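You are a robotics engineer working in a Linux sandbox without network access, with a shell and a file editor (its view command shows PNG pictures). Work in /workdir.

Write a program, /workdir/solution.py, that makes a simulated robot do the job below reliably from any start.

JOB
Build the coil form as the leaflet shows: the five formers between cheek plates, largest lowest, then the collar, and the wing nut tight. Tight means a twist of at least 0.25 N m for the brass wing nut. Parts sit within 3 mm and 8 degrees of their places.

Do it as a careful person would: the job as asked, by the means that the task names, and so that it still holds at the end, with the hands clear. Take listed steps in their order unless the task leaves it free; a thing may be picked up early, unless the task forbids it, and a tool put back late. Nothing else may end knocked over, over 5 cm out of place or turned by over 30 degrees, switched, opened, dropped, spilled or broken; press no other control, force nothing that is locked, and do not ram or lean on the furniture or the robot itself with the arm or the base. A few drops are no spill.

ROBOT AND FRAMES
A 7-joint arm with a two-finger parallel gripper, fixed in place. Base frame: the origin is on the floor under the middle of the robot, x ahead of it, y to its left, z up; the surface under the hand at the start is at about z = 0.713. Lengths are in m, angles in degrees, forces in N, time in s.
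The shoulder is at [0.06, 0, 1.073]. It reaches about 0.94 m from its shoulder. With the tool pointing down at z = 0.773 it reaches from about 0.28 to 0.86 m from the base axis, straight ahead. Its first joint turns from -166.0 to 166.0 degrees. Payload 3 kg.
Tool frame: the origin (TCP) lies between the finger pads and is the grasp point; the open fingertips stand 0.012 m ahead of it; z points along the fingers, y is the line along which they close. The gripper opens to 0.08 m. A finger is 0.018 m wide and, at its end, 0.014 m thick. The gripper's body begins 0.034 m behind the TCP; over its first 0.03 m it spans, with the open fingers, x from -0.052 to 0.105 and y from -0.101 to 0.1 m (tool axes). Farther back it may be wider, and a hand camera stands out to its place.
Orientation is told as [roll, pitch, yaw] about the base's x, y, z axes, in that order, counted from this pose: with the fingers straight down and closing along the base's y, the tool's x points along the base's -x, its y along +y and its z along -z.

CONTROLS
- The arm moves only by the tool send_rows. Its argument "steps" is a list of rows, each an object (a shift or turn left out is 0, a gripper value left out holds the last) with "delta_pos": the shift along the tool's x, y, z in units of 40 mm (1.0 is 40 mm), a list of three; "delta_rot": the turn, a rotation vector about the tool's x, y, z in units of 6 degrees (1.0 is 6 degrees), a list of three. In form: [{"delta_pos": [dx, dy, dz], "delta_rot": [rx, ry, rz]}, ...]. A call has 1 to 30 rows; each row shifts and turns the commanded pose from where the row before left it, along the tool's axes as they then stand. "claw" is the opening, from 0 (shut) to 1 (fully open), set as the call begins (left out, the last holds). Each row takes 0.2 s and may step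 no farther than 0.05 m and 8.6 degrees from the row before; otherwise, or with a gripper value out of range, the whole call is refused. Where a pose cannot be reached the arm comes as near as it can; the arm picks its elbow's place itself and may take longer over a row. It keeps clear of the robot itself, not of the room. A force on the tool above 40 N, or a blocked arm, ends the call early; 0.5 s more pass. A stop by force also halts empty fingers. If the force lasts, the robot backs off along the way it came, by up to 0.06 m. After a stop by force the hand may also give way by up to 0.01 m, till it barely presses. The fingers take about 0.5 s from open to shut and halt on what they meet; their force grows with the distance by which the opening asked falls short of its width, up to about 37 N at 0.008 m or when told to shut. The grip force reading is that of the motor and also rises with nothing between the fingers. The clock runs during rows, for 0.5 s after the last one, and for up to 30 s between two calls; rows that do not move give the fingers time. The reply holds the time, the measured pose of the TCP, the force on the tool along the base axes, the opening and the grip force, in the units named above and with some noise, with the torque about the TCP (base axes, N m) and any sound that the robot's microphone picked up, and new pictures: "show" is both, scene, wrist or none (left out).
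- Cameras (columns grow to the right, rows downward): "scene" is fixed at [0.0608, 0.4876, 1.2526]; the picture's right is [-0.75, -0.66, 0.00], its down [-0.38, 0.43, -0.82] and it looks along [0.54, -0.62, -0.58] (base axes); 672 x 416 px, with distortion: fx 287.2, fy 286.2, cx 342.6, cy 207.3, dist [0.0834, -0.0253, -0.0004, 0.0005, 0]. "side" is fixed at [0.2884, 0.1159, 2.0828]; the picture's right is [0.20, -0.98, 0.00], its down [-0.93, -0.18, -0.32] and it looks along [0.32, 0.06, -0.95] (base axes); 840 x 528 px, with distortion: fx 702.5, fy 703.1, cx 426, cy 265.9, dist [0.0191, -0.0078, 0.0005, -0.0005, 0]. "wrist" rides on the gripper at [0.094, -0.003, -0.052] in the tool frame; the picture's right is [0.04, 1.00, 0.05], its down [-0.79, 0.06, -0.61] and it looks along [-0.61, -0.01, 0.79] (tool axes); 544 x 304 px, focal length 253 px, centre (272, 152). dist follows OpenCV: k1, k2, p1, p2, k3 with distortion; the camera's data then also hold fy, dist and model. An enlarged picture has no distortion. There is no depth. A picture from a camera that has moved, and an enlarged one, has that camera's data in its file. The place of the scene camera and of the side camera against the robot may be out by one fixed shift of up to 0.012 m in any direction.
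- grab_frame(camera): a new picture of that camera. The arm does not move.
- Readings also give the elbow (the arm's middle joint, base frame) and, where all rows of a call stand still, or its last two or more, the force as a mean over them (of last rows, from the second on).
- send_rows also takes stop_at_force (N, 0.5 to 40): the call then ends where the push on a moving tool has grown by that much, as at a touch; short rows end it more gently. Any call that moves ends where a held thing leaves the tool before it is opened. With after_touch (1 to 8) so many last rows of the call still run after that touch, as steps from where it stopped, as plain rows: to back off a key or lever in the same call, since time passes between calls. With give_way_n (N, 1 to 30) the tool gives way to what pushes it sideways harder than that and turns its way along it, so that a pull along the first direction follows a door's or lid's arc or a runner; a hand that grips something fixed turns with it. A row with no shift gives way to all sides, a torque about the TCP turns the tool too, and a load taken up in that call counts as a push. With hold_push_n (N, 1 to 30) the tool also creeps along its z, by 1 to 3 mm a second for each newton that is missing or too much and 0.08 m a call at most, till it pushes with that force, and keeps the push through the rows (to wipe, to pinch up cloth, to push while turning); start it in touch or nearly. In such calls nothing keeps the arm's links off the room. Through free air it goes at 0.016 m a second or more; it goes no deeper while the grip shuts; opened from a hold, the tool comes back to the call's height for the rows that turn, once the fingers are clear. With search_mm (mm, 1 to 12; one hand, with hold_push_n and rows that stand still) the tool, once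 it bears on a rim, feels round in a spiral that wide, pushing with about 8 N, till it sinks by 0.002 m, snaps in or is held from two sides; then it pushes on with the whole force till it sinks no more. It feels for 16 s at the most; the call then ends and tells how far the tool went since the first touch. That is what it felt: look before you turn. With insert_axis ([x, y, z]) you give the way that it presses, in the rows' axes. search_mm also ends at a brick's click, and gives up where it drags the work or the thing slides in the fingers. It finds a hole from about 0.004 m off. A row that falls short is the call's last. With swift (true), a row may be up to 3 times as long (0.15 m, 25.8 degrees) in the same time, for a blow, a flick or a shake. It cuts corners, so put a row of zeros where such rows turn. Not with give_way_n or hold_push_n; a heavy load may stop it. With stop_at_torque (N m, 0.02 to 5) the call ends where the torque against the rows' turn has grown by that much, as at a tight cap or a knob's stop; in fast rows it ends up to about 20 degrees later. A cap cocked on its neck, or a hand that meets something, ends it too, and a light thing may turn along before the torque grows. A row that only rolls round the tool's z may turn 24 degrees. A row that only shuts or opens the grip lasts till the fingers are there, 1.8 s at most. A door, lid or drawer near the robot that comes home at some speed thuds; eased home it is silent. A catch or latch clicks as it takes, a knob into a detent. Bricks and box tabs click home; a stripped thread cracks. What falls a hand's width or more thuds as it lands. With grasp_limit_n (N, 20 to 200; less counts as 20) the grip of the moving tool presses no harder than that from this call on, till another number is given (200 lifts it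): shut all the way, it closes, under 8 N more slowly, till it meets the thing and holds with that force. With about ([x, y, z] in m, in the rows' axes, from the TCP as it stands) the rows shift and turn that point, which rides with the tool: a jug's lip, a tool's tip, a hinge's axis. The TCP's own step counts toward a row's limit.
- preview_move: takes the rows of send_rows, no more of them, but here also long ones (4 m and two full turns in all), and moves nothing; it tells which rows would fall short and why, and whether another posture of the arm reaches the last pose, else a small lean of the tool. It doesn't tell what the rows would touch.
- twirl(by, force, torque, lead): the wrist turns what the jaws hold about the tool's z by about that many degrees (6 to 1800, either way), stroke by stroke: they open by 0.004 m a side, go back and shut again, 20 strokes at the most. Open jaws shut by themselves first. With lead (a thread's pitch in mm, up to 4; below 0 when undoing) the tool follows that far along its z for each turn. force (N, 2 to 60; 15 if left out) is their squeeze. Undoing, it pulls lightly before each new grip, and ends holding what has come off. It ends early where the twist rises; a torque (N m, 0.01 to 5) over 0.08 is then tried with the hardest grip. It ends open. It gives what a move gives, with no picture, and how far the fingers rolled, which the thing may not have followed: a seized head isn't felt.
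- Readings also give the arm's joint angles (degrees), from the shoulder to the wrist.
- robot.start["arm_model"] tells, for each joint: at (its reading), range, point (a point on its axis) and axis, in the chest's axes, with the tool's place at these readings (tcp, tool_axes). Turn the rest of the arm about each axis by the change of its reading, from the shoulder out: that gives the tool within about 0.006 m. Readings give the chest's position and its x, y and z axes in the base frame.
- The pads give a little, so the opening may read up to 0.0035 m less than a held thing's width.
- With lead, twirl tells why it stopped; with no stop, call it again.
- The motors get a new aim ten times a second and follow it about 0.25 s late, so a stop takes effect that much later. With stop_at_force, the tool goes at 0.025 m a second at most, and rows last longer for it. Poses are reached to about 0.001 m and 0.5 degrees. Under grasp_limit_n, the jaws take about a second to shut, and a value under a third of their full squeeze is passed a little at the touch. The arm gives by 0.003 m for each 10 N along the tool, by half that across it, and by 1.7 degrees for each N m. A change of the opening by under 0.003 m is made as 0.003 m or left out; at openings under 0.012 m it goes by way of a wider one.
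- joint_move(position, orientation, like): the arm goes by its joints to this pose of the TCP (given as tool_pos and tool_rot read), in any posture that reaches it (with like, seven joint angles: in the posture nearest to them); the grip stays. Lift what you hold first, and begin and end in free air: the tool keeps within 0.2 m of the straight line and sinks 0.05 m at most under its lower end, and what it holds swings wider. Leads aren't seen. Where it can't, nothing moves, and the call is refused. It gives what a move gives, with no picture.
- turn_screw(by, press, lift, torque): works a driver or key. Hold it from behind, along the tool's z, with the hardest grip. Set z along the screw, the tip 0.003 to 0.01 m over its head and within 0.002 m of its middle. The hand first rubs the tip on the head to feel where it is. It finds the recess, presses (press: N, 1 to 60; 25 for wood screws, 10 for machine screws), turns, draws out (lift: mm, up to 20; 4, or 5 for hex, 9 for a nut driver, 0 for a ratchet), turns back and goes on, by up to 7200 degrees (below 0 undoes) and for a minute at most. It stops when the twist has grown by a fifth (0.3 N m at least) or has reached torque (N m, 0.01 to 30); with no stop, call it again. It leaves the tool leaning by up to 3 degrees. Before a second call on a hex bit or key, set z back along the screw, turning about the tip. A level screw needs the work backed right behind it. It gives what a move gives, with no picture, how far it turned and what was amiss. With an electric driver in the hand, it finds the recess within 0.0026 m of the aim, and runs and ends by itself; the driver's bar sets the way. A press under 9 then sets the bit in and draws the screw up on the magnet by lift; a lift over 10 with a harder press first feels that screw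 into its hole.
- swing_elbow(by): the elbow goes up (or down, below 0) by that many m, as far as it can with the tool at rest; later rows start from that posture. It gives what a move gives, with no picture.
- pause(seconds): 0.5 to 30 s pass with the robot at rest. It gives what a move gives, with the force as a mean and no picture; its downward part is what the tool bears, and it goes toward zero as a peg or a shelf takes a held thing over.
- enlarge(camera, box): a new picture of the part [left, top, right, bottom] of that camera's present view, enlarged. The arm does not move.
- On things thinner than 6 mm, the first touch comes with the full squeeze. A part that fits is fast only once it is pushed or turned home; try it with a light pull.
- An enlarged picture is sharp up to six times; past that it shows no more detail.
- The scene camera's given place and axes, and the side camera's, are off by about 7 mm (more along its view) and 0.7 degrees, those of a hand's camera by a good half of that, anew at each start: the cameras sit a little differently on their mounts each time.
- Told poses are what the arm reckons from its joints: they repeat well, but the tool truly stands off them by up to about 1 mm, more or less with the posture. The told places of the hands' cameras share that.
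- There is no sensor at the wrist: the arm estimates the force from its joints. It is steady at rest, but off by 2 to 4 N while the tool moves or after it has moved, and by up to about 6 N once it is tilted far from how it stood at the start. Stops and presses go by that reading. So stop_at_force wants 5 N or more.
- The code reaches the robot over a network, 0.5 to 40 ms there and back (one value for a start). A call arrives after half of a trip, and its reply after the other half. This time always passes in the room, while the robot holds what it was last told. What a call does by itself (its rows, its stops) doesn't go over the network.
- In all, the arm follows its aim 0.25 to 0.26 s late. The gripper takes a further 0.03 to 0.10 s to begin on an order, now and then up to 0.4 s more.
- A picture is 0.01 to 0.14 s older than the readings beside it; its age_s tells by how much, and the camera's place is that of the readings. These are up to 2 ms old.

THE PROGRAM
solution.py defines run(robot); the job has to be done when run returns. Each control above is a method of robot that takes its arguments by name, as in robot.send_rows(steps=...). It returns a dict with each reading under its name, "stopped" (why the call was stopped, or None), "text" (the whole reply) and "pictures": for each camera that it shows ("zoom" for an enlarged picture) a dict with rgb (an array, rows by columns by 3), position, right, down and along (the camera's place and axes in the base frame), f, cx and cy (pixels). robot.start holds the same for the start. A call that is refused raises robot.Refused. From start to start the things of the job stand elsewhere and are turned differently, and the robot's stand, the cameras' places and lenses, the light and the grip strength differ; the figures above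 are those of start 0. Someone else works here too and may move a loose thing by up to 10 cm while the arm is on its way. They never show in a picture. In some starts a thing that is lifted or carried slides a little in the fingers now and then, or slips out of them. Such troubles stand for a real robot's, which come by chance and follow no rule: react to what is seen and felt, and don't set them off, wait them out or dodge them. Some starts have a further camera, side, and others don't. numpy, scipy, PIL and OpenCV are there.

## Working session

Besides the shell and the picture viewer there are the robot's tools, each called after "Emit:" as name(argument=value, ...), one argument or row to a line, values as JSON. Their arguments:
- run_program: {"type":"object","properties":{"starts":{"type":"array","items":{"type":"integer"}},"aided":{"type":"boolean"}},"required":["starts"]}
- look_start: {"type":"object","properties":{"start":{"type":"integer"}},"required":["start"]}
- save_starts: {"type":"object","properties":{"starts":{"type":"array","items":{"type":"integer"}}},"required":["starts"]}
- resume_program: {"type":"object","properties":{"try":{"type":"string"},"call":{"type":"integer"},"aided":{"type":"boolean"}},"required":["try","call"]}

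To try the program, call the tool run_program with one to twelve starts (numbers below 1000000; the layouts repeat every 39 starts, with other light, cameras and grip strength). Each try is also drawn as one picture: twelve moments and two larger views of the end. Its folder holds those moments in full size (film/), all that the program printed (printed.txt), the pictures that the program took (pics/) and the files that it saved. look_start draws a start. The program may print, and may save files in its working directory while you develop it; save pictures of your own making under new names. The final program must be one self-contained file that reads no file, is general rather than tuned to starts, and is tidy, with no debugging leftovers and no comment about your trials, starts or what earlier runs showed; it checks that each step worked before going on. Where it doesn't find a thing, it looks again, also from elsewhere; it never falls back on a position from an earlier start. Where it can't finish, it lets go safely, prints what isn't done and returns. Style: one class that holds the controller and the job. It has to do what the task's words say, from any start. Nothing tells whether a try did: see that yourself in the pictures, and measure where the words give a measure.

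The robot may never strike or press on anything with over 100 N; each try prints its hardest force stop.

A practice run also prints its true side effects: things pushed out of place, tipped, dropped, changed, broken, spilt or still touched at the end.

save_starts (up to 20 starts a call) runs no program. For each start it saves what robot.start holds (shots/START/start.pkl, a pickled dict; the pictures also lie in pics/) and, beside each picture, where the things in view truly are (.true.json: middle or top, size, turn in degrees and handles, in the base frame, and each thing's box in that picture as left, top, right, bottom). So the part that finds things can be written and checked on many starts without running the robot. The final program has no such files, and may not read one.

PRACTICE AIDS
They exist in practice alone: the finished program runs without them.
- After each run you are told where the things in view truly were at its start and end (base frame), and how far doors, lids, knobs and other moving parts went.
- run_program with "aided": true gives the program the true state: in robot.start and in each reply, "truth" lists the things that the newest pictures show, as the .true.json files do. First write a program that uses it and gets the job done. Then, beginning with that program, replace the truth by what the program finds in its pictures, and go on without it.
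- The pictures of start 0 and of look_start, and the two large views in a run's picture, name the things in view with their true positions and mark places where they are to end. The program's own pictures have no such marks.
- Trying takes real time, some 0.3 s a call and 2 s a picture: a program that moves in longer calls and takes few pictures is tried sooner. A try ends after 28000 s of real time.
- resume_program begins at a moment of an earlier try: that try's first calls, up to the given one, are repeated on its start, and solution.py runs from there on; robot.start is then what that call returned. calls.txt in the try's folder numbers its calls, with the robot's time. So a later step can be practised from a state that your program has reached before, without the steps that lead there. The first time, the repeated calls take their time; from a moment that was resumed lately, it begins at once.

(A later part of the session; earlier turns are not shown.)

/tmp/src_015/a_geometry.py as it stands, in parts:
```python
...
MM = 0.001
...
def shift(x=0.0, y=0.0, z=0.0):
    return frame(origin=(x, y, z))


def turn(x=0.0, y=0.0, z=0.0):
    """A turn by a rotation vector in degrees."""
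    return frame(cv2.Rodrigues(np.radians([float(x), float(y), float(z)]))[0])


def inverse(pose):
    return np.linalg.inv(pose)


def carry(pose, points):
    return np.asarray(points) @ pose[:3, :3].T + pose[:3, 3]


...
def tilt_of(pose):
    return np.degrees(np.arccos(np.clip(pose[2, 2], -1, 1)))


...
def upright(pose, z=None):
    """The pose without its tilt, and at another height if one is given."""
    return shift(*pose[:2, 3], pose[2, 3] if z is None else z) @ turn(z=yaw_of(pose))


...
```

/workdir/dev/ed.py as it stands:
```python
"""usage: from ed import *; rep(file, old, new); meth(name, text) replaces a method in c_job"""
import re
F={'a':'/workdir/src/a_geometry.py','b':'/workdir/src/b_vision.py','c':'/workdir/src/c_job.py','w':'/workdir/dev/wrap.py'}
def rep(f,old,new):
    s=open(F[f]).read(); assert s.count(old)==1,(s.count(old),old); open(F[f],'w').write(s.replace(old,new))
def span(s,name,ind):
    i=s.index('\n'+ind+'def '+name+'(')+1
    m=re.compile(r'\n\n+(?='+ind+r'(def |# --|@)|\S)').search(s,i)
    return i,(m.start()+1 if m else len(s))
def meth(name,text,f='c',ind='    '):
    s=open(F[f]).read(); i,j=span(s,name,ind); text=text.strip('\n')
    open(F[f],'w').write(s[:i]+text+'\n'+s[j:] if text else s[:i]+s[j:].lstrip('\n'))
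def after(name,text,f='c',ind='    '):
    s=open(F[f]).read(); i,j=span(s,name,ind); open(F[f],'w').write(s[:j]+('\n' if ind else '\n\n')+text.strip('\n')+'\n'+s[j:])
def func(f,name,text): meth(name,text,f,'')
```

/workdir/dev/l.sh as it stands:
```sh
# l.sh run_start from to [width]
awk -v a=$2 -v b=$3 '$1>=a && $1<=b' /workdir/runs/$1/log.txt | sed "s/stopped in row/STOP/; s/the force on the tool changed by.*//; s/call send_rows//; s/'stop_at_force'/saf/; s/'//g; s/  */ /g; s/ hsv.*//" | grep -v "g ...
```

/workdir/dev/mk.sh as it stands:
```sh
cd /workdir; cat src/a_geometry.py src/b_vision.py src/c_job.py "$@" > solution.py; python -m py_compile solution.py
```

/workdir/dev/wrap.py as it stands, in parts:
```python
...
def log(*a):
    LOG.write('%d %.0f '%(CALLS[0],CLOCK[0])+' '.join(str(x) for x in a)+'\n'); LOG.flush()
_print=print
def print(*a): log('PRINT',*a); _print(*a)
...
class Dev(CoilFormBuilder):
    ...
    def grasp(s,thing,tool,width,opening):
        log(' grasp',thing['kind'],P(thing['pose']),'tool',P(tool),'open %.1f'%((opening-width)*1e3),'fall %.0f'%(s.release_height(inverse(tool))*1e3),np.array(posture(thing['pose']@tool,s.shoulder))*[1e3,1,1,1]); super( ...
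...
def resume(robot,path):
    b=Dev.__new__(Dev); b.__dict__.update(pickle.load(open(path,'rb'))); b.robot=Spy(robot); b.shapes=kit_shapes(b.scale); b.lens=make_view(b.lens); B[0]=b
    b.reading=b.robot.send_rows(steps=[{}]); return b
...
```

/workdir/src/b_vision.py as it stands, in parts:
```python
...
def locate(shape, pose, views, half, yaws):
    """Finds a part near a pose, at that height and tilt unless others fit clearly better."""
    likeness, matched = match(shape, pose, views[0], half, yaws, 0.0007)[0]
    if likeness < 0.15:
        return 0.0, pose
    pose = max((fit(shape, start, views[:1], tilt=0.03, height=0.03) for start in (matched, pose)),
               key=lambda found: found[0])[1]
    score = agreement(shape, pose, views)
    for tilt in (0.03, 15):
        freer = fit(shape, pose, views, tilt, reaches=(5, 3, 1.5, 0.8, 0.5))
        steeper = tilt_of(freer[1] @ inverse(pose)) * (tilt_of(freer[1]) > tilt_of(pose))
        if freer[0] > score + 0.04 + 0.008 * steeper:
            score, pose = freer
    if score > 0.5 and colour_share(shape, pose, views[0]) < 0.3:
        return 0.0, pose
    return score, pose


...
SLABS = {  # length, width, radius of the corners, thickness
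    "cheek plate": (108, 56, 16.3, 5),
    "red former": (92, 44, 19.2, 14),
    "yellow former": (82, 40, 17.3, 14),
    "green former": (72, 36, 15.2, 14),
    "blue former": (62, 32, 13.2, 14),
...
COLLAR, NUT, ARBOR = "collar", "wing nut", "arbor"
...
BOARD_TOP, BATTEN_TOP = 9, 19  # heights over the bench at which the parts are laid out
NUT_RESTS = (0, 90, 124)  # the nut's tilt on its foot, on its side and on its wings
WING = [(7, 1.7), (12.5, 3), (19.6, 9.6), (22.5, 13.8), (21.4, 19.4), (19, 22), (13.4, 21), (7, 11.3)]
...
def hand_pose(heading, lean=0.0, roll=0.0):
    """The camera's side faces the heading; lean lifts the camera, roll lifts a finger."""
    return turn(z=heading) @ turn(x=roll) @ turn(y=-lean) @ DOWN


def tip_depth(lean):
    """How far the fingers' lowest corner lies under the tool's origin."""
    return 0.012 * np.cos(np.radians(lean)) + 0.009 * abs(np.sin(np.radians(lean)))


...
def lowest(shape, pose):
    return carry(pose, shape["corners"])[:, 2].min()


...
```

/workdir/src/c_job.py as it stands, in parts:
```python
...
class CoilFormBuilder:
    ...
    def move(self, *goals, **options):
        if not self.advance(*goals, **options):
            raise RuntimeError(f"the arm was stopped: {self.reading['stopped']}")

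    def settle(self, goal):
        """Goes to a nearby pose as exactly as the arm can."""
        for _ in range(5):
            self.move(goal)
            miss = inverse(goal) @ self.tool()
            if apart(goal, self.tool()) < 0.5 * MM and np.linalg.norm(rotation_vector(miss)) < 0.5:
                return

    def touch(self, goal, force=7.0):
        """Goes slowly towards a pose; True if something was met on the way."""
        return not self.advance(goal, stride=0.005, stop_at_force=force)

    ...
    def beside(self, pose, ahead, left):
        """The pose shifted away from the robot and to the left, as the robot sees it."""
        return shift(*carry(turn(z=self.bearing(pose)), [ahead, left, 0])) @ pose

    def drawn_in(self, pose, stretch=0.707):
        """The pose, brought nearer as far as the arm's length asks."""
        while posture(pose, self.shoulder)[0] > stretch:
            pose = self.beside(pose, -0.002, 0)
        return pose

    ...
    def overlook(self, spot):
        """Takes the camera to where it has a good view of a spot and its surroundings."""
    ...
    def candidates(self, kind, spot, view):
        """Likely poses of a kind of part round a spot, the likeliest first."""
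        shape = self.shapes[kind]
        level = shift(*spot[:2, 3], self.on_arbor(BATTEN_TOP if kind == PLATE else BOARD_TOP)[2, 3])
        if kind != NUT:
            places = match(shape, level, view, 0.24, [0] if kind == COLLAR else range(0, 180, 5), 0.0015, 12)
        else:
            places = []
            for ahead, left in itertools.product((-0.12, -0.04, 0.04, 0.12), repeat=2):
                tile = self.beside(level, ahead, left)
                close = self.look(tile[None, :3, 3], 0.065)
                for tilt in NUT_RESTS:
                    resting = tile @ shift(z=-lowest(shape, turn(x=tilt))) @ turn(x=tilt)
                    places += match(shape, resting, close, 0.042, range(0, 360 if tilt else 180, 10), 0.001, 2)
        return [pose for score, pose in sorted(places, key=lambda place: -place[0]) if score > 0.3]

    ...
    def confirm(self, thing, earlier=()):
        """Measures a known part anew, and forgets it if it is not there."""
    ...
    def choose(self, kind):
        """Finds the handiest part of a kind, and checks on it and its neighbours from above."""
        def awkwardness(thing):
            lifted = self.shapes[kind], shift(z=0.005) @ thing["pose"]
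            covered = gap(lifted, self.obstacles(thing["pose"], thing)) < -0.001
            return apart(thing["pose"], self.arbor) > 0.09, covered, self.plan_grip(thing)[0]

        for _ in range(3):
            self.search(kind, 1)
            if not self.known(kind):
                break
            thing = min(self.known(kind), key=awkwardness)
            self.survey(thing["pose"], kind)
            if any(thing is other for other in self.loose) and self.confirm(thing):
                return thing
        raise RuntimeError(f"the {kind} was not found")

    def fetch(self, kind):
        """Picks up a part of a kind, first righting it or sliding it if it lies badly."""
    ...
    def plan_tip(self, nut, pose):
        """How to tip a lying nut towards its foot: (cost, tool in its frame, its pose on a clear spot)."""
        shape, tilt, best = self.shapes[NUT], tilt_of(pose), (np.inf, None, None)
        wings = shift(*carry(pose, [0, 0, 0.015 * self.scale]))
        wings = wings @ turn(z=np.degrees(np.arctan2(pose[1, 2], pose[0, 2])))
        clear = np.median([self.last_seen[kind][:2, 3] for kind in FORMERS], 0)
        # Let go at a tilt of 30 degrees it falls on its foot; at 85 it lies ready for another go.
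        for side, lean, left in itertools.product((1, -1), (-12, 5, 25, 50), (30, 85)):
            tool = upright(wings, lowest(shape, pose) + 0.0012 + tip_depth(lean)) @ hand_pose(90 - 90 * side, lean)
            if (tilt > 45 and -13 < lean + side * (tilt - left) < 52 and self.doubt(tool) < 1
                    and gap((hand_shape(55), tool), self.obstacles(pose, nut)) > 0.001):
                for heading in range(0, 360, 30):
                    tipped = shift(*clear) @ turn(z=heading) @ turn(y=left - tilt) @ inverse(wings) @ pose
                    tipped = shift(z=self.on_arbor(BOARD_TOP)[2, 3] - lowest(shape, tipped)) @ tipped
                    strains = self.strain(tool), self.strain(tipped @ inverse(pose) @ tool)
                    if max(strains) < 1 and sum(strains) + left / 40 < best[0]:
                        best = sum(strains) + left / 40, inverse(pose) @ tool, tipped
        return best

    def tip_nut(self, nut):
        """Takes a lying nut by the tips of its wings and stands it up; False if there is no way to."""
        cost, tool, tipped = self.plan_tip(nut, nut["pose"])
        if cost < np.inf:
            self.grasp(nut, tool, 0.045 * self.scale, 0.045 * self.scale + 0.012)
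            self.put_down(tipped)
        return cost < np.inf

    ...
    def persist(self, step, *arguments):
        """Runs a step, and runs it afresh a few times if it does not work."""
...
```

```bash
cd /workdir/dev && python - <<'E'
from ed import *
rep('b','''        steeper = tilt_of(freer[1] @ inverse(pose)) * (tilt_of(freer[1]) > tilt_of(pose))
        if freer[0] > score + 0.04 + 0.008 * steeper:''','''        if freer[0] > score + 0.04 + 0.008 * max(0.0, min(20, tilt_of(freer[1])) - tilt_of(pose)):''')
rep('b',"NUT_RESTS = (0, 90, 124)  # the nut's tilt on its foot, on its side and on its wings","NUT_RESTS = [(0, 0), (90, 17), (90, -17), (124, 0), (166, 0)]  # how the nut can lie: tilt and roll")
rep('c','''                for tilt in NUT_RESTS:
                    resting = tile @ shift(z=-lowest(shape, turn(x=tilt))) @ turn(x=tilt)
''','''                for tilt, roll in NUT_RESTS:
                    resting = turn(x=tilt) @ turn(z=roll)
                    resting = tile @ shift(z=-lowest(shape, resting)) @ resting
''')
rep('c','''            if any(thing is other for other in self.loose) and self.confirm(thing):
                return thing
''','''            if any(thing is other for other in self.loose) and self.confirm(thing):
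                self.move(self.drawn_in(self.beside(self.aim, 0, 0.12)))
                if self.confirm(thing, [self.closeup]):
                    return thing
''')
rep('c','Finds the handiest part of a kind, and checks on it and its neighbours from above.','Finds the handiest part of a kind, checks on its neighbours and measures it from two sides.')
rep('c','''        # Let go at a tilt of 30 degrees it falls on its foot; at 85 it lies ready for another go.
        for side, lean, left in itertools.product((1, -1), (-12, 5, 25, 50), (30, 85)):
            tool = upright(wings, lowest(shape, pose) + 0.0012 + tip_depth(lean)) @ hand_pose(90 - 90 * side, lean)
''','''        # Let go at a tilt of 30 degrees it falls on its foot; at more it lies ready for another go.
        for side, lean, left in itertools.product((1, -1), (-12, 5, 25, 50), (30, 85, 108)):
            tool = wings @ hand_pose(90 - 90 * side, lean) @ shift(0.009 * min(1, lean / 35), 0, -0.012)
            tool[2, 3] = lowest(shape, pose) + tip_depth(lean) - 0.002
''')
rep('c','self.grasp(nut, tool, 0.045 * self.scale, 0.045 * self.scale + 0.012)','self.grasp(nut, tool, 0.044 * self.scale, 0.044 * self.scale + 0.013)')
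rep('c','''        for _ in range(3):
            goal[:2, 3] = self.tool()[:2, 3]
            if not self.touch(goal, 8) or self.aim[2, 3] < goal[2, 3] + 0.005:
                break
            if kind == COLLAR:
                raise RuntimeError("the collar did not go over the stud")
''','''        for aside in (0, 0, 0) if kind in SLABS else (0, 1.2, -2.4):
            if aside:
                self.settle(self.tool() @ shift(aside * MM, 0, -0.002))
            goal[:2, 3] = self.tool()[:2, 3]
            if not self.touch(goal, 8) or self.aim[2, 3] < goal[2, 3] + 0.005:
                break
        else:
            if kind == COLLAR:
                raise RuntimeError("the collar did not go over the stud")
''')
E
cd /workdir; cat > /tmp/t.py <<'E'
exec(open('/workdir/dev/h.py').read())
for lean in (-12,5,25,50):
    t=hand_pose(0,lean)@shift(0.009*min(1,lean/35),0,-.012); print(lean,carry(t,[[9e-3,0,.012],[-9e-3,0,.012]])*1e3)
E
python /tmp/t.py; ls runs/016_start{82,93}/ov/st4*; cat dev/x1.py 2>/dev/null | head -20; ls dev
```

```text
-12 [[  5.8   0.   -1.2]
 [-11.8   0.    2.5]]
5 [[10.2  0.   0.9]
 [-7.7  0.  -0.7]]
25 [[14.   0.   6.5]
 [-2.3  0.  -1.1]]
50 [[11.6  0.  13.8]
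 [ 0.   0.   0. ]]
runs/016_start82/ov/st417.pkl
runs/016_start82/ov/st447.pkl
runs/016_start82/ov/st474.pkl
runs/016_start82/ov/st482.pkl
runs/016_start93/ov/st409.pkl
runs/016_start93/ov/st436.pkl
runs/016_start93/ov/st468.pkl
runs/016_start93/ov/st483.pkl
def run(robot):
    b=resume(robot,'/workdir/runs/010_start1/ov/touch.pkl'); r=b.robot
    try:
        def shot(n):
            v=b.look_at(NUT,b.seat(12),.012); cv2.imwrite('ov/n%02d.jpg'%n,v['rgb'][...,::-1]); log([(e['centre'],e['yaw'],e['tilt'],{k:e[k] for k in e if k not in('name','centre','yaw','tilt','size','foot_top_z')}) for e in r.truth if 'nut' in e['name'] or 'arbor' in e['name']]); return v
        b.held=None; y0=yaw_of(b.tool())+180
        top=shift(*b.arbor[:2,3],b.tool()[2,3]+.002)@turn(z=y0)@DOWN; first=b.aim; nut=shift(*b.arbor[:2,3],.867)@turn(z=y0)
        for n in range(16):
            press=.002 if n==0 else 0
            s=first if n==0 else top
            ok=b.advance(shift(z=-press)@s,shift(z=-press-.0006)@spun(s,-180),swing=9,stop_at_torque=0.35)
            if not ok: break
            if n==0:
                b.move(shift(z=.0015)@spun(s,-180)); log('pull',P(b.tool()),b.reading['wrist_force'])
            b.jaws(0.06); top=shift(z=-.0006)@top
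            b.move(top); v=shot(n); v['covers'].append((b.shapes[ARBOR],b.arbor)); sc,nut=fit(b.shapes[NUT],nut,[v],tilt=.01,height=1); log(P(nut))
            top=spun(top,(yaw_of(nut)-yaw_of(top)+90)%180-90); b.move(top); b.jaws(0)
        x=r.pause(seconds=1); log(x['tool_rot'],x['ft_torque']); shot(19)
        for n in range(12):
            x=b.reading=r.send_rows(steps=[{'delta_rot':[0,0,.7]}]+[{}]*2); log(x['tool_rot'],x['ft_torque'],x['grip_width']); shot(20+n)
a.png
arb1.pkl
arb11.pkl
arb15.pkl
arb18.pkl
arb31.pkl
arb37.pkl
arb4.pkl
arb7.pkl
b.png
c.png
cal0.pkl
cal0.py
clear.py
colours.py
common.py
dims.py
dims2.py
dims3.py
ed.py
eng0.py
fing.py
h.py
l.sh
lib0.py
m0.png
m1.png
m2.png
m3.png
mk.sh
mont.py
sc.png
sum.sh
t1.py
t2.py
t3.py
t4.py
t6.py
t7.py
t8.py
wrap.py
wrap0.py
x1.py
x2.py
xdrop.py
```

```bash
cd /workdir/dev && python - <<'E'
from ed import *
rep('c','self.settle(self.tool() @ shift(aside * MM, 0, -0.002))','self.settle(shift(z=0.003) @ self.tool() @ shift(aside * MM))')
E
cat > /workdir/dev/res.sh <<'E'
# res.sh run_start call [last index] [extra file]
cat > /tmp/xres.py <<X

def run(robot):
    b=resume(robot,'/workdir/runs/$1/ov/st$2.pkl'); CALLS[0]+=$2
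    try:
        for index in range(len(b.stack),min(13,${3:-13}+1)): b.persist(b.add,index)
        if ${3:-13}>12: b.persist(b.tighten)
        b.overlook(b.arbor)
    except Exception: log(traceback.format_exc()); _print('CRASH')
    log('END',len(b.stack))
X
sh /workdir/dev/mk.sh dev/wrap.py $4 /tmp/xres.py
E
cd /workdir; sh dev/res.sh 016_start93 483 12
```

```text
(no output)
```

Emit:
resume_program(
  try="016_start93",
  call=483,
  aided=true,
)

```text
start 93: the program ran to its end; ended at 688 s after 152 calls; force stops 0; side effects: none; picture: runs/017_start93/film.png
truly, at the start (base frame, m): former arbor middle [0.496, 0.498, 0.772], turned -161.0 degrees; brown cheek plate middle [0.199, 0.674, 0.723], turned 137.0 degrees; red coil former middle [0.611, 0.261, 0.718], turned 119.0 degrees; brown cheek plate middle [0.259, 0.607, 0.723], turned 163.0 degrees; yellow coil former middle [0.757, 0.276, 0.718], turned -99.0 degrees; brown cheek plate middle [0.318, 0.547, 0.723], turned 126.0 degrees; green coil former middle [0.664, 0.391, 0.718], turned 124.0 degrees; brown cheek plate middle [0.313, 0.775, 0.723], turned -66.0 degrees; blue coil former middle [0.636, 0.211, 0.718], turned 142.0 degrees; brown cheek plate middle [0.37, 0.712, 0.723], turned 133.0 degrees; white coil former middle [0.601, 0.336, 0.718], turned 174.0 degrees; brown cheek plate middle [0.424, 0.641, 0.723], turned 135.0 degrees; clamp collar middle [0.555, 0.286, 0.717], turned 174.0 degrees; brass wing nut middle [0.581, 0.201, 0.72], turned -140.0 degrees
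truly, at the end (base frame, m): 
Trying again: the wing nut is not where it was.
Trying again: the wing nut is out of reach.
Trying again: the wing nut is out of reach.
Trying again: the wing nut is out of reach.
Trying again: the wing nut is out of reach.
Trying again: the wing nut is out of reach.
Trying again: the wing nut is out of reach.
Trying again: the wing nut is out of reach.
Trying again: the wing nut is out of reach.
Trying again: the wing nut is out of reach.
Trying again: the wing nut is out of reach.
CRASH
```

```bash
cd /workdir && sh dev/l.sh $(ls runs | tail -1) 0 9999 170 | head -70
```

```text
484 580 ADD 12 wing nut real 470 cpu 1
487 585 fit 1 confirm wing 0.16 d [10.1 -8.2 -0. ] [ 0. -0. -11.5] 
503 585 nutc 20 7.2s [[598.2 194.9 723.9] y130.0 t124.0, [577. 178.5 719.1] y40.0 t90.0, [603.2 180.9 723.9] y90.0 t124.0, [572. 165.5 719.1] y50.0 t90.0]
504 585 fit 2 survey wing 0.44 d [-0.3 -0.8 1. ] [-9.6 5.4 -4. ] 
505 585 fit 3 survey wing 0.37 d [-1. -0.4 0. ] [-0. -0. -3.4] 
506 585 fit 4 survey wing 0.35 d [-0.5 -0.5 0. ] [-0. -0. -1.4] 
507 585 fit 5 survey wing 0.46 d [-3.9 0. 4.7] [ 9. -6.4 -0.4] 
507 585 survey [585.9 191.8] missing {wing nut: 1}
525 594 nutc 20 7.3s [[599.2 194.9 723.9] y130.0 t124.0, [577. 178.5 719.1] y40.0 t90.0, [572. 165.5 719.1] y50.0 t90.0, [603.2 173.9 723.9] y70.0 t124.0]
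526 594 fit 6 survey wing 0.43 d [-0.3 0.8 -3.1] [-9.4 3.2 0.7] 
527 594 fit 7 survey wing 0.40 d [-0.8 -0.2 0. ] [-0. -0. -3.2] 
528 594 fit 8 survey wing 0.36 d [-1.5 -0.1 -0. ] [ 0. -0. -1.2] 
529 594 fit 9 survey wing 0.33 d [-1.6 -0.5 -0. ] [-0. 0. -1.6] 
529 594 survey [585.9 191.8] missing {wing nut: 1}
547 604 nutc 28 6.9s [[588.6 187.3 731.1] y-60.0 t166.0, [576.7 179.1 719.1] y-140.0 t90.0, [589.6 187.3 710.6] y130.0 t0.0, [599.6 194.3 723.9] y130.0 t124.0]
548 604 fit 10 survey wing 0.65 d [ 0.1 0.1 -0. ] [ 0. -0. 6.4] share 1.00
548 604 survey [661.6 140.5] missing {}
550 613 survey [588.7 187.4] missing {}
551 613 fit 11 confirm wing 0.61 d [ 0.2 -0. -0. ] [ 0. -0. 2.] share 1.00
553 615 fit 12 confirm wing 0.68 d [ 0.1 -0.1 0.1] [-2.8 5.6 2.2] share 1.00
553 615 grasp wing nut [589. 187.3 731.2] y-49.7 t172.0 tool [0. 0.1 9.4] y80.2 t20.0 open 13.0 fall 0 [ 530.7 10.1 36.6 -201. ]
556 628 {saf: 12} [589.6 188.4 766.5] F [-0.1, -0.2, 0.3] Tz 0.12 w 0.0539 q7 -197.9 
557 628 fit 13 confirm wing 0.78 d [-0.2 0.3 1.1] [-6.8 4.2 -0.5] share 1.00
557 628 PRINT Trying again: the wing nut is not where it was.
559 630 ADD 12 wing nut real 550 cpu 24
562 638 survey [588.7 187.6] missing {}
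563 638 fit 14 confirm wing 0.82 d [ 0.1 -0.4 -0. ] [ 0. -0. -0.4] share 1.00
565 639 fit 15 confirm wing 0.81 d [-0. -0. -0.] [-0. -0. 0.3] share 1.00
565 639 drag inf [588.8 187.2 732.3] y-50.1 t178.8 to None tool None None 0.1s
565 639 PRINT Trying again: the wing nut is out of reach.
567 640 ADD 12 wing nut real 558 cpu 25
569 642 survey [588.8 187.2] missing {}
570 642 fit 16 confirm wing 0.82 d [-0.1 0.3 -0. ] [ 0. -0. -0.2] share 1.00
572 644 fit 17 confirm wing 0.82 d [-0.1 -0.1 -0. ] [-0. 0. 0.2] share 1.00
572 644 drag inf [588.6 187.4 732.3] y-50.1 t178.8 to None tool None None 0.1s
572 644 PRINT Trying again: the wing nut is out of reach.
574 645 ADD 12 wing nut real 563 cpu 25
576 647 survey [588.6 187.4] missing {}
577 647 fit 18 confirm wing 0.83 d [ 0.1 -0.2 -0. ] [ 0. -0. -0.3] share 1.00
579 649 fit 19 confirm wing 0.81 d [-0.3 0.1 -0. ] [-0. -0. 0.3] share 1.00
579 649 drag inf [588.4 187.3 732.3] y-50.1 t178.8 to None tool None None 0.1s
579 649 PRINT Trying again: the wing nut is out of reach.
581 650 ADD 12 wing nut real 568 cpu 26
583 652 survey [588.4 187.3] missing {}
584 652 fit 20 confirm wing 0.82 d [ 0.4 -0. -0. ] [ 0. -0. -0.3] share 1.00
586 654 fit 21 confirm wing 0.80 d [-0.1 0.2 -0. ] [-0. -0. 0.3] share 1.00
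586 654 drag inf [588.7 187.4 732.3] y-50.1 t178.8 to None tool None None 0.1s
586 654 PRINT Trying again: the wing nut is out of reach.
588 655 ADD 12 wing nut real 572 cpu 26
590 657 survey [588.7 187.4] missing {}
591 657 fit 22 confirm wing 0.82 d [ 0.3 0.2 -0. ] [ 0. 0. -0.2] share 1.00
593 659 fit 23 confirm wing 0.80 d [-0.3 -0.2 -0. ] [-0. -0. 0.2] share 1.00
593 659 drag inf [588.6 187.5 732.3] y-50.1 t178.8 to None tool None None 0.1s
593 659 PRINT Trying again: the wing nut is out of reach.
595 660 ADD 12 wing nut real 577 cpu 27
597 662 survey [588.6 187.5] missing {}
598 662 fit 24 confirm wing 0.82 d [ 0. -0.3 -0. ] [ 0. 0. -0.3] share 1.00
600 664 fit 25 confirm wing 0.81 d [-0.1 -0. -0. ] [-0. -0. 0.2] share 1.00
600 664 drag inf [588.6 187.1 732.3] y-50.1 t178.8 to None tool None None 0.1s
600 664 PRINT Trying again: the wing nut is out of reach.
602 665 ADD 12 wing nut real 583 cpu 27
604 667 survey [588.6 187.1] missing {}
605 667 fit 26 confirm wing 0.83 d [ 0.2 0.2 -0. ] [ 0. -0. -0.2] share 1.00
607 669 fit 27 confirm wing 0.81 d [-0.3 0.1 -0. ] [-0. -0. 0.2] share 1.00
607 669 drag inf [588.5 187.4 732.3] y-50.1 t178.8 to None tool None None 0.1s
607 669 PRINT Trying again: the wing nut is out of reach.
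609 670 ADD 12 wing nut real 588 cpu 28
611 672 survey [588.5 187.4] missing {}
612 672 fit 28 confirm wing 0.83 d [ 0.1 -0.2 -0. ] [ 0. -0. -0.2] share 1.00
614 674 fit 29 confirm wing 0.82 d [ 0.2 -0.2 -0. ] [-0. -0. 0.3] share 1.00
```

```bash
cd /workdir && ls && ls dev src && wc -l src/*.py && cat dev/mk.sh dev/wrap.py
```

```text
__pycache__
dev
pics
runs
shots
solution.py
src
start0
dev:
a.png
arb1.pkl
arb11.pkl
arb15.pkl
arb18.pkl
arb31.pkl
arb37.pkl
arb4.pkl
arb7.pkl
b.png
c.png
cal0.pkl
cal0.py
clear.py
colours.py
common.py
dims.py
dims2.py
dims3.py
ed.py
eng0.py
fing.py
h.py
l.sh
lib0.py
m0.png
m1.png
m2.png
m3.png
mk.sh
mont.py
res.sh
sc.png
sum.sh
t1.py
t2.py
t3.py
t4.py
t6.py
t7.py
t8.py
wrap.py
wrap0.py
x1.py
x2.py
xdrop.py

src:
a_geometry.py
b_vision.py
c_job.py
  233 src/a_geometry.py
  233 src/b_vision.py
  849 src/c_job.py
 1315 total
cd /workdir; cat src/a_geometry.py src/b_vision.py src/c_job.py "$@" > solution.py; python -m py_compile solution.py

# ======== development wrapper
import pickle,time,os,sys,traceback
np.set_printoptions(suppress=True,linewidth=200,precision=1)
LOG=open('log.txt','w'); T0=time.time(); os.makedirs('ov',exist_ok=True); NFIT=[0]; CALLS=[0]; CLOCK=[0]
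def log(*a):
    LOG.write('%d %.0f '%(CALLS[0],CLOCK[0])+' '.join(str(x) for x in a)+'\n'); LOG.flush()
_print=print
def print(*a): log('PRINT',*a); _print(*a)
def P(p): return None if p is None else '%s y%.1f t%.1f'%(p[:3,3]*1e3,yaw_of(p),tilt_of(p))
def draw(view,shape,pose):
    im=view['rgb'][...,::-1].copy(); Q,T=seen_edges(shape,pose,view['camera'][:3,3],view['covers'])
    for u in project(view,carry(pose,Q)):
        if abs(u).max()<5000: cv2.circle(im,tuple(int(a*16) for a in u),10,(255,0,255),-1,cv2.LINE_AA,4)
    return im
strip=lambda v:{k:a for k,a in v.items() if k not in('image','field')}
_fit=fit; _locate=locate
def fit(shape,pose,views,*a,**k):
    s,p=_fit(shape,pose,views,*a,**k); who=sys._getframe(1).f_code.co_name
    return (s,p) if who in('locate','<genexpr>') or (who=='spot_arbor' and s>.6) else note(shape,pose,views,s,p,who)
def locate(shape,pose,views,*a):
    s,p=_locate(shape,pose,views,*a); x=''
    if agreement(shape,p,views)>.5: x='share %.2f'%colour_share(shape,p,views[0])
    return note(shape,pose,views,s,p,sys._getframe(2).f_code.co_name,x)
def note(shape,pose,views,s,p,who,x=""):
    NFIT[0]+=1
    kind=[n for n,h in B[0].shapes.items() if h is shape]; kind=kind[0].split()[0] if kind else '?'
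    LAST[0]=s
    log('  fit',NFIT[0],who,kind,'%.2f'%s,'d',(p[:3,3]-pose[:3,3])*1e3,rotation_vector(p@inverse(pose)),x)
    cv2.imwrite('ov/%03d_%s_%s.jpg'%(NFIT[0],who,kind),np.vstack([draw(v,shape,p) for v in views]),[1,85])
    if s<.6 or who in KEEP: pickle.dump((kind,pose,p,[dict(strip(v),covers=[({'solids':c['solids']},q) for c,q in v['covers']]) for v in views],B[0].scale,B[0].tool()),open('ov/%03d.pkl'%NFIT[0],'wb'))
    return s,p
B=[None]; LAST=[0]; KEEP=('measure_grip',)
class Spy:
    def __init__(s,r): s.r=r; s.start=r.start; s.Refused=r.Refused; s.truth=[]
    def __getattr__(s,n):
        def f(**k):
            CALLS[0]+=1; r=getattr(s.r,n)(**k); CLOCK[0]=r.get('time_s',CLOCK[0])
            if r.get('truth'): s.truth=r['truth']
            if 'tool_pos' in r:
                extra=[l for l in r['text'].split('\n') if l.split(':')[0] not in('time_s','tool_pos','tool_rot','wrist_force','ft_torque','grip_width','finger_force','joint angles','elbow','chest position','chest axes') and not l.startswith(('joints allow','mean force'))]
                o={a:b for a,b in k.items() if a!='steps'}
                if n!='swing_elbow' and (extra or r['stopped'] or set(o)-{'claw'} or o.get('claw')==0): log('  call',n,o,np.array(r['tool_pos'])*1e3,'F',r['wrist_force'],'Tz',r['ft_torque'][2],'w',r['grip_width'],'q7',r['joint angles'][6],' | '.join(extra)[:260])
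            return r
        return f
class Dev(CoilFormBuilder):
    def save(s,name): pickle.dump({k:v for k,v in s.__dict__.items() if k!='robot'},open(name+'.pkl','wb')); log('SAVED',name)
    def calibrate(s):
        super().calibrate(); log('CAL',P(s.arbor),'s %.4f'%s.scale,s.mount[:3,3]*1e3,rotation_vector(s.mount).round(2).tolist(),'real %.0f'%(time.time()-T0))
    def add(s,kind):
        log('ADD',len(s.stack),ORDER[kind],'real %.0f cpu %.0f'%(time.time()-T0,time.process_time()))
        s.save('st%d'%CALLS[0]); super().add(kind)
    def save(s,name): pickle.dump({k:v for k,v in s.__dict__.items() if k not in('robot','shapes','reading')}|{'lens':strip(s.lens)},open('ov/'+name+'.pkl','wb'))
    def grasp(s,thing,tool,width,opening):
        log(' grasp',thing['kind'],P(thing['pose']),'tool',P(tool),'open %.1f'%((opening-width)*1e3),'fall %.0f'%(s.release_height(inverse(tool))*1e3),np.array(posture(thing['pose']@tool,s.shoulder))*[1e3,1,1,1]); super().grasp(thing,tool,width,opening)
    def candidates(s,kind,spot,view):
        t=time.process_time(); c=super().candidates(kind,spot,view)
        if kind==NUT: log('  nutc',len(c),'%.1fs'%(time.process_time()-t),[P(p) for p in c if s.vacant(kind,p)][:4])
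        return c
    def plan_slide(s,thing):
        t0=time.process_time(); c,t,o,g=super().plan_slide(thing); log(' drag',c,P(thing['pose']),'to',P(g),'tool',P(t),o,'%.1fs'%(time.process_time()-t0)); return c,t,o,g
    def try_twist(s):
        t=super().try_twist(); log('  twist','%.2f'%t,'h %.1f'%((s.nut_height-s.seat(12)[2,3])*1e3)); return t
    def advance(s,*g,**k):
        ok=super().advance(*g,**k); q=s.reading['joint angles']; p=posture(s.tool(),s.shoulder)
        if abs(q[4])>100 or abs(q[6]-p[3])>45: log('  WOUND',q,np.array(p))
        return ok
    def recover(s):
        s.robot.grab_frame(camera='scene'); log('  TRUTH',[(e['name'].split()[0],*[round(x*1e3) for x in e['centre']],e['yaw'],e['tilt']) for e in s.robot.truth if 'leaflet' not in e['name']]); super().recover()
    def survey(s,spot,kinds=()):
        super().survey(spot,kinds); log(' survey',spot[:2,3]*1e3,'missing',dict(s.missing()))
def resume(robot,path):
    b=Dev.__new__(Dev); b.__dict__.update(pickle.load(open(path,'rb'))); b.robot=Spy(robot); b.shapes=kit_shapes(b.scale); b.lens=make_view(b.lens); B[0]=b
    b.reading=b.robot.send_rows(steps=[{}]); return b
def run(robot):
    b=B[0]=Dev(Spy(robot))
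    try: b.build()
    except Exception: log(traceback.format_exc()); _print('CRASH')
    b.robot.grab_frame(camera='scene'); b.save('end'); log('END',b.stack and len(b.stack),'real %.0f cpu %.0f'%(time.time()-T0,time.process_time()))
```

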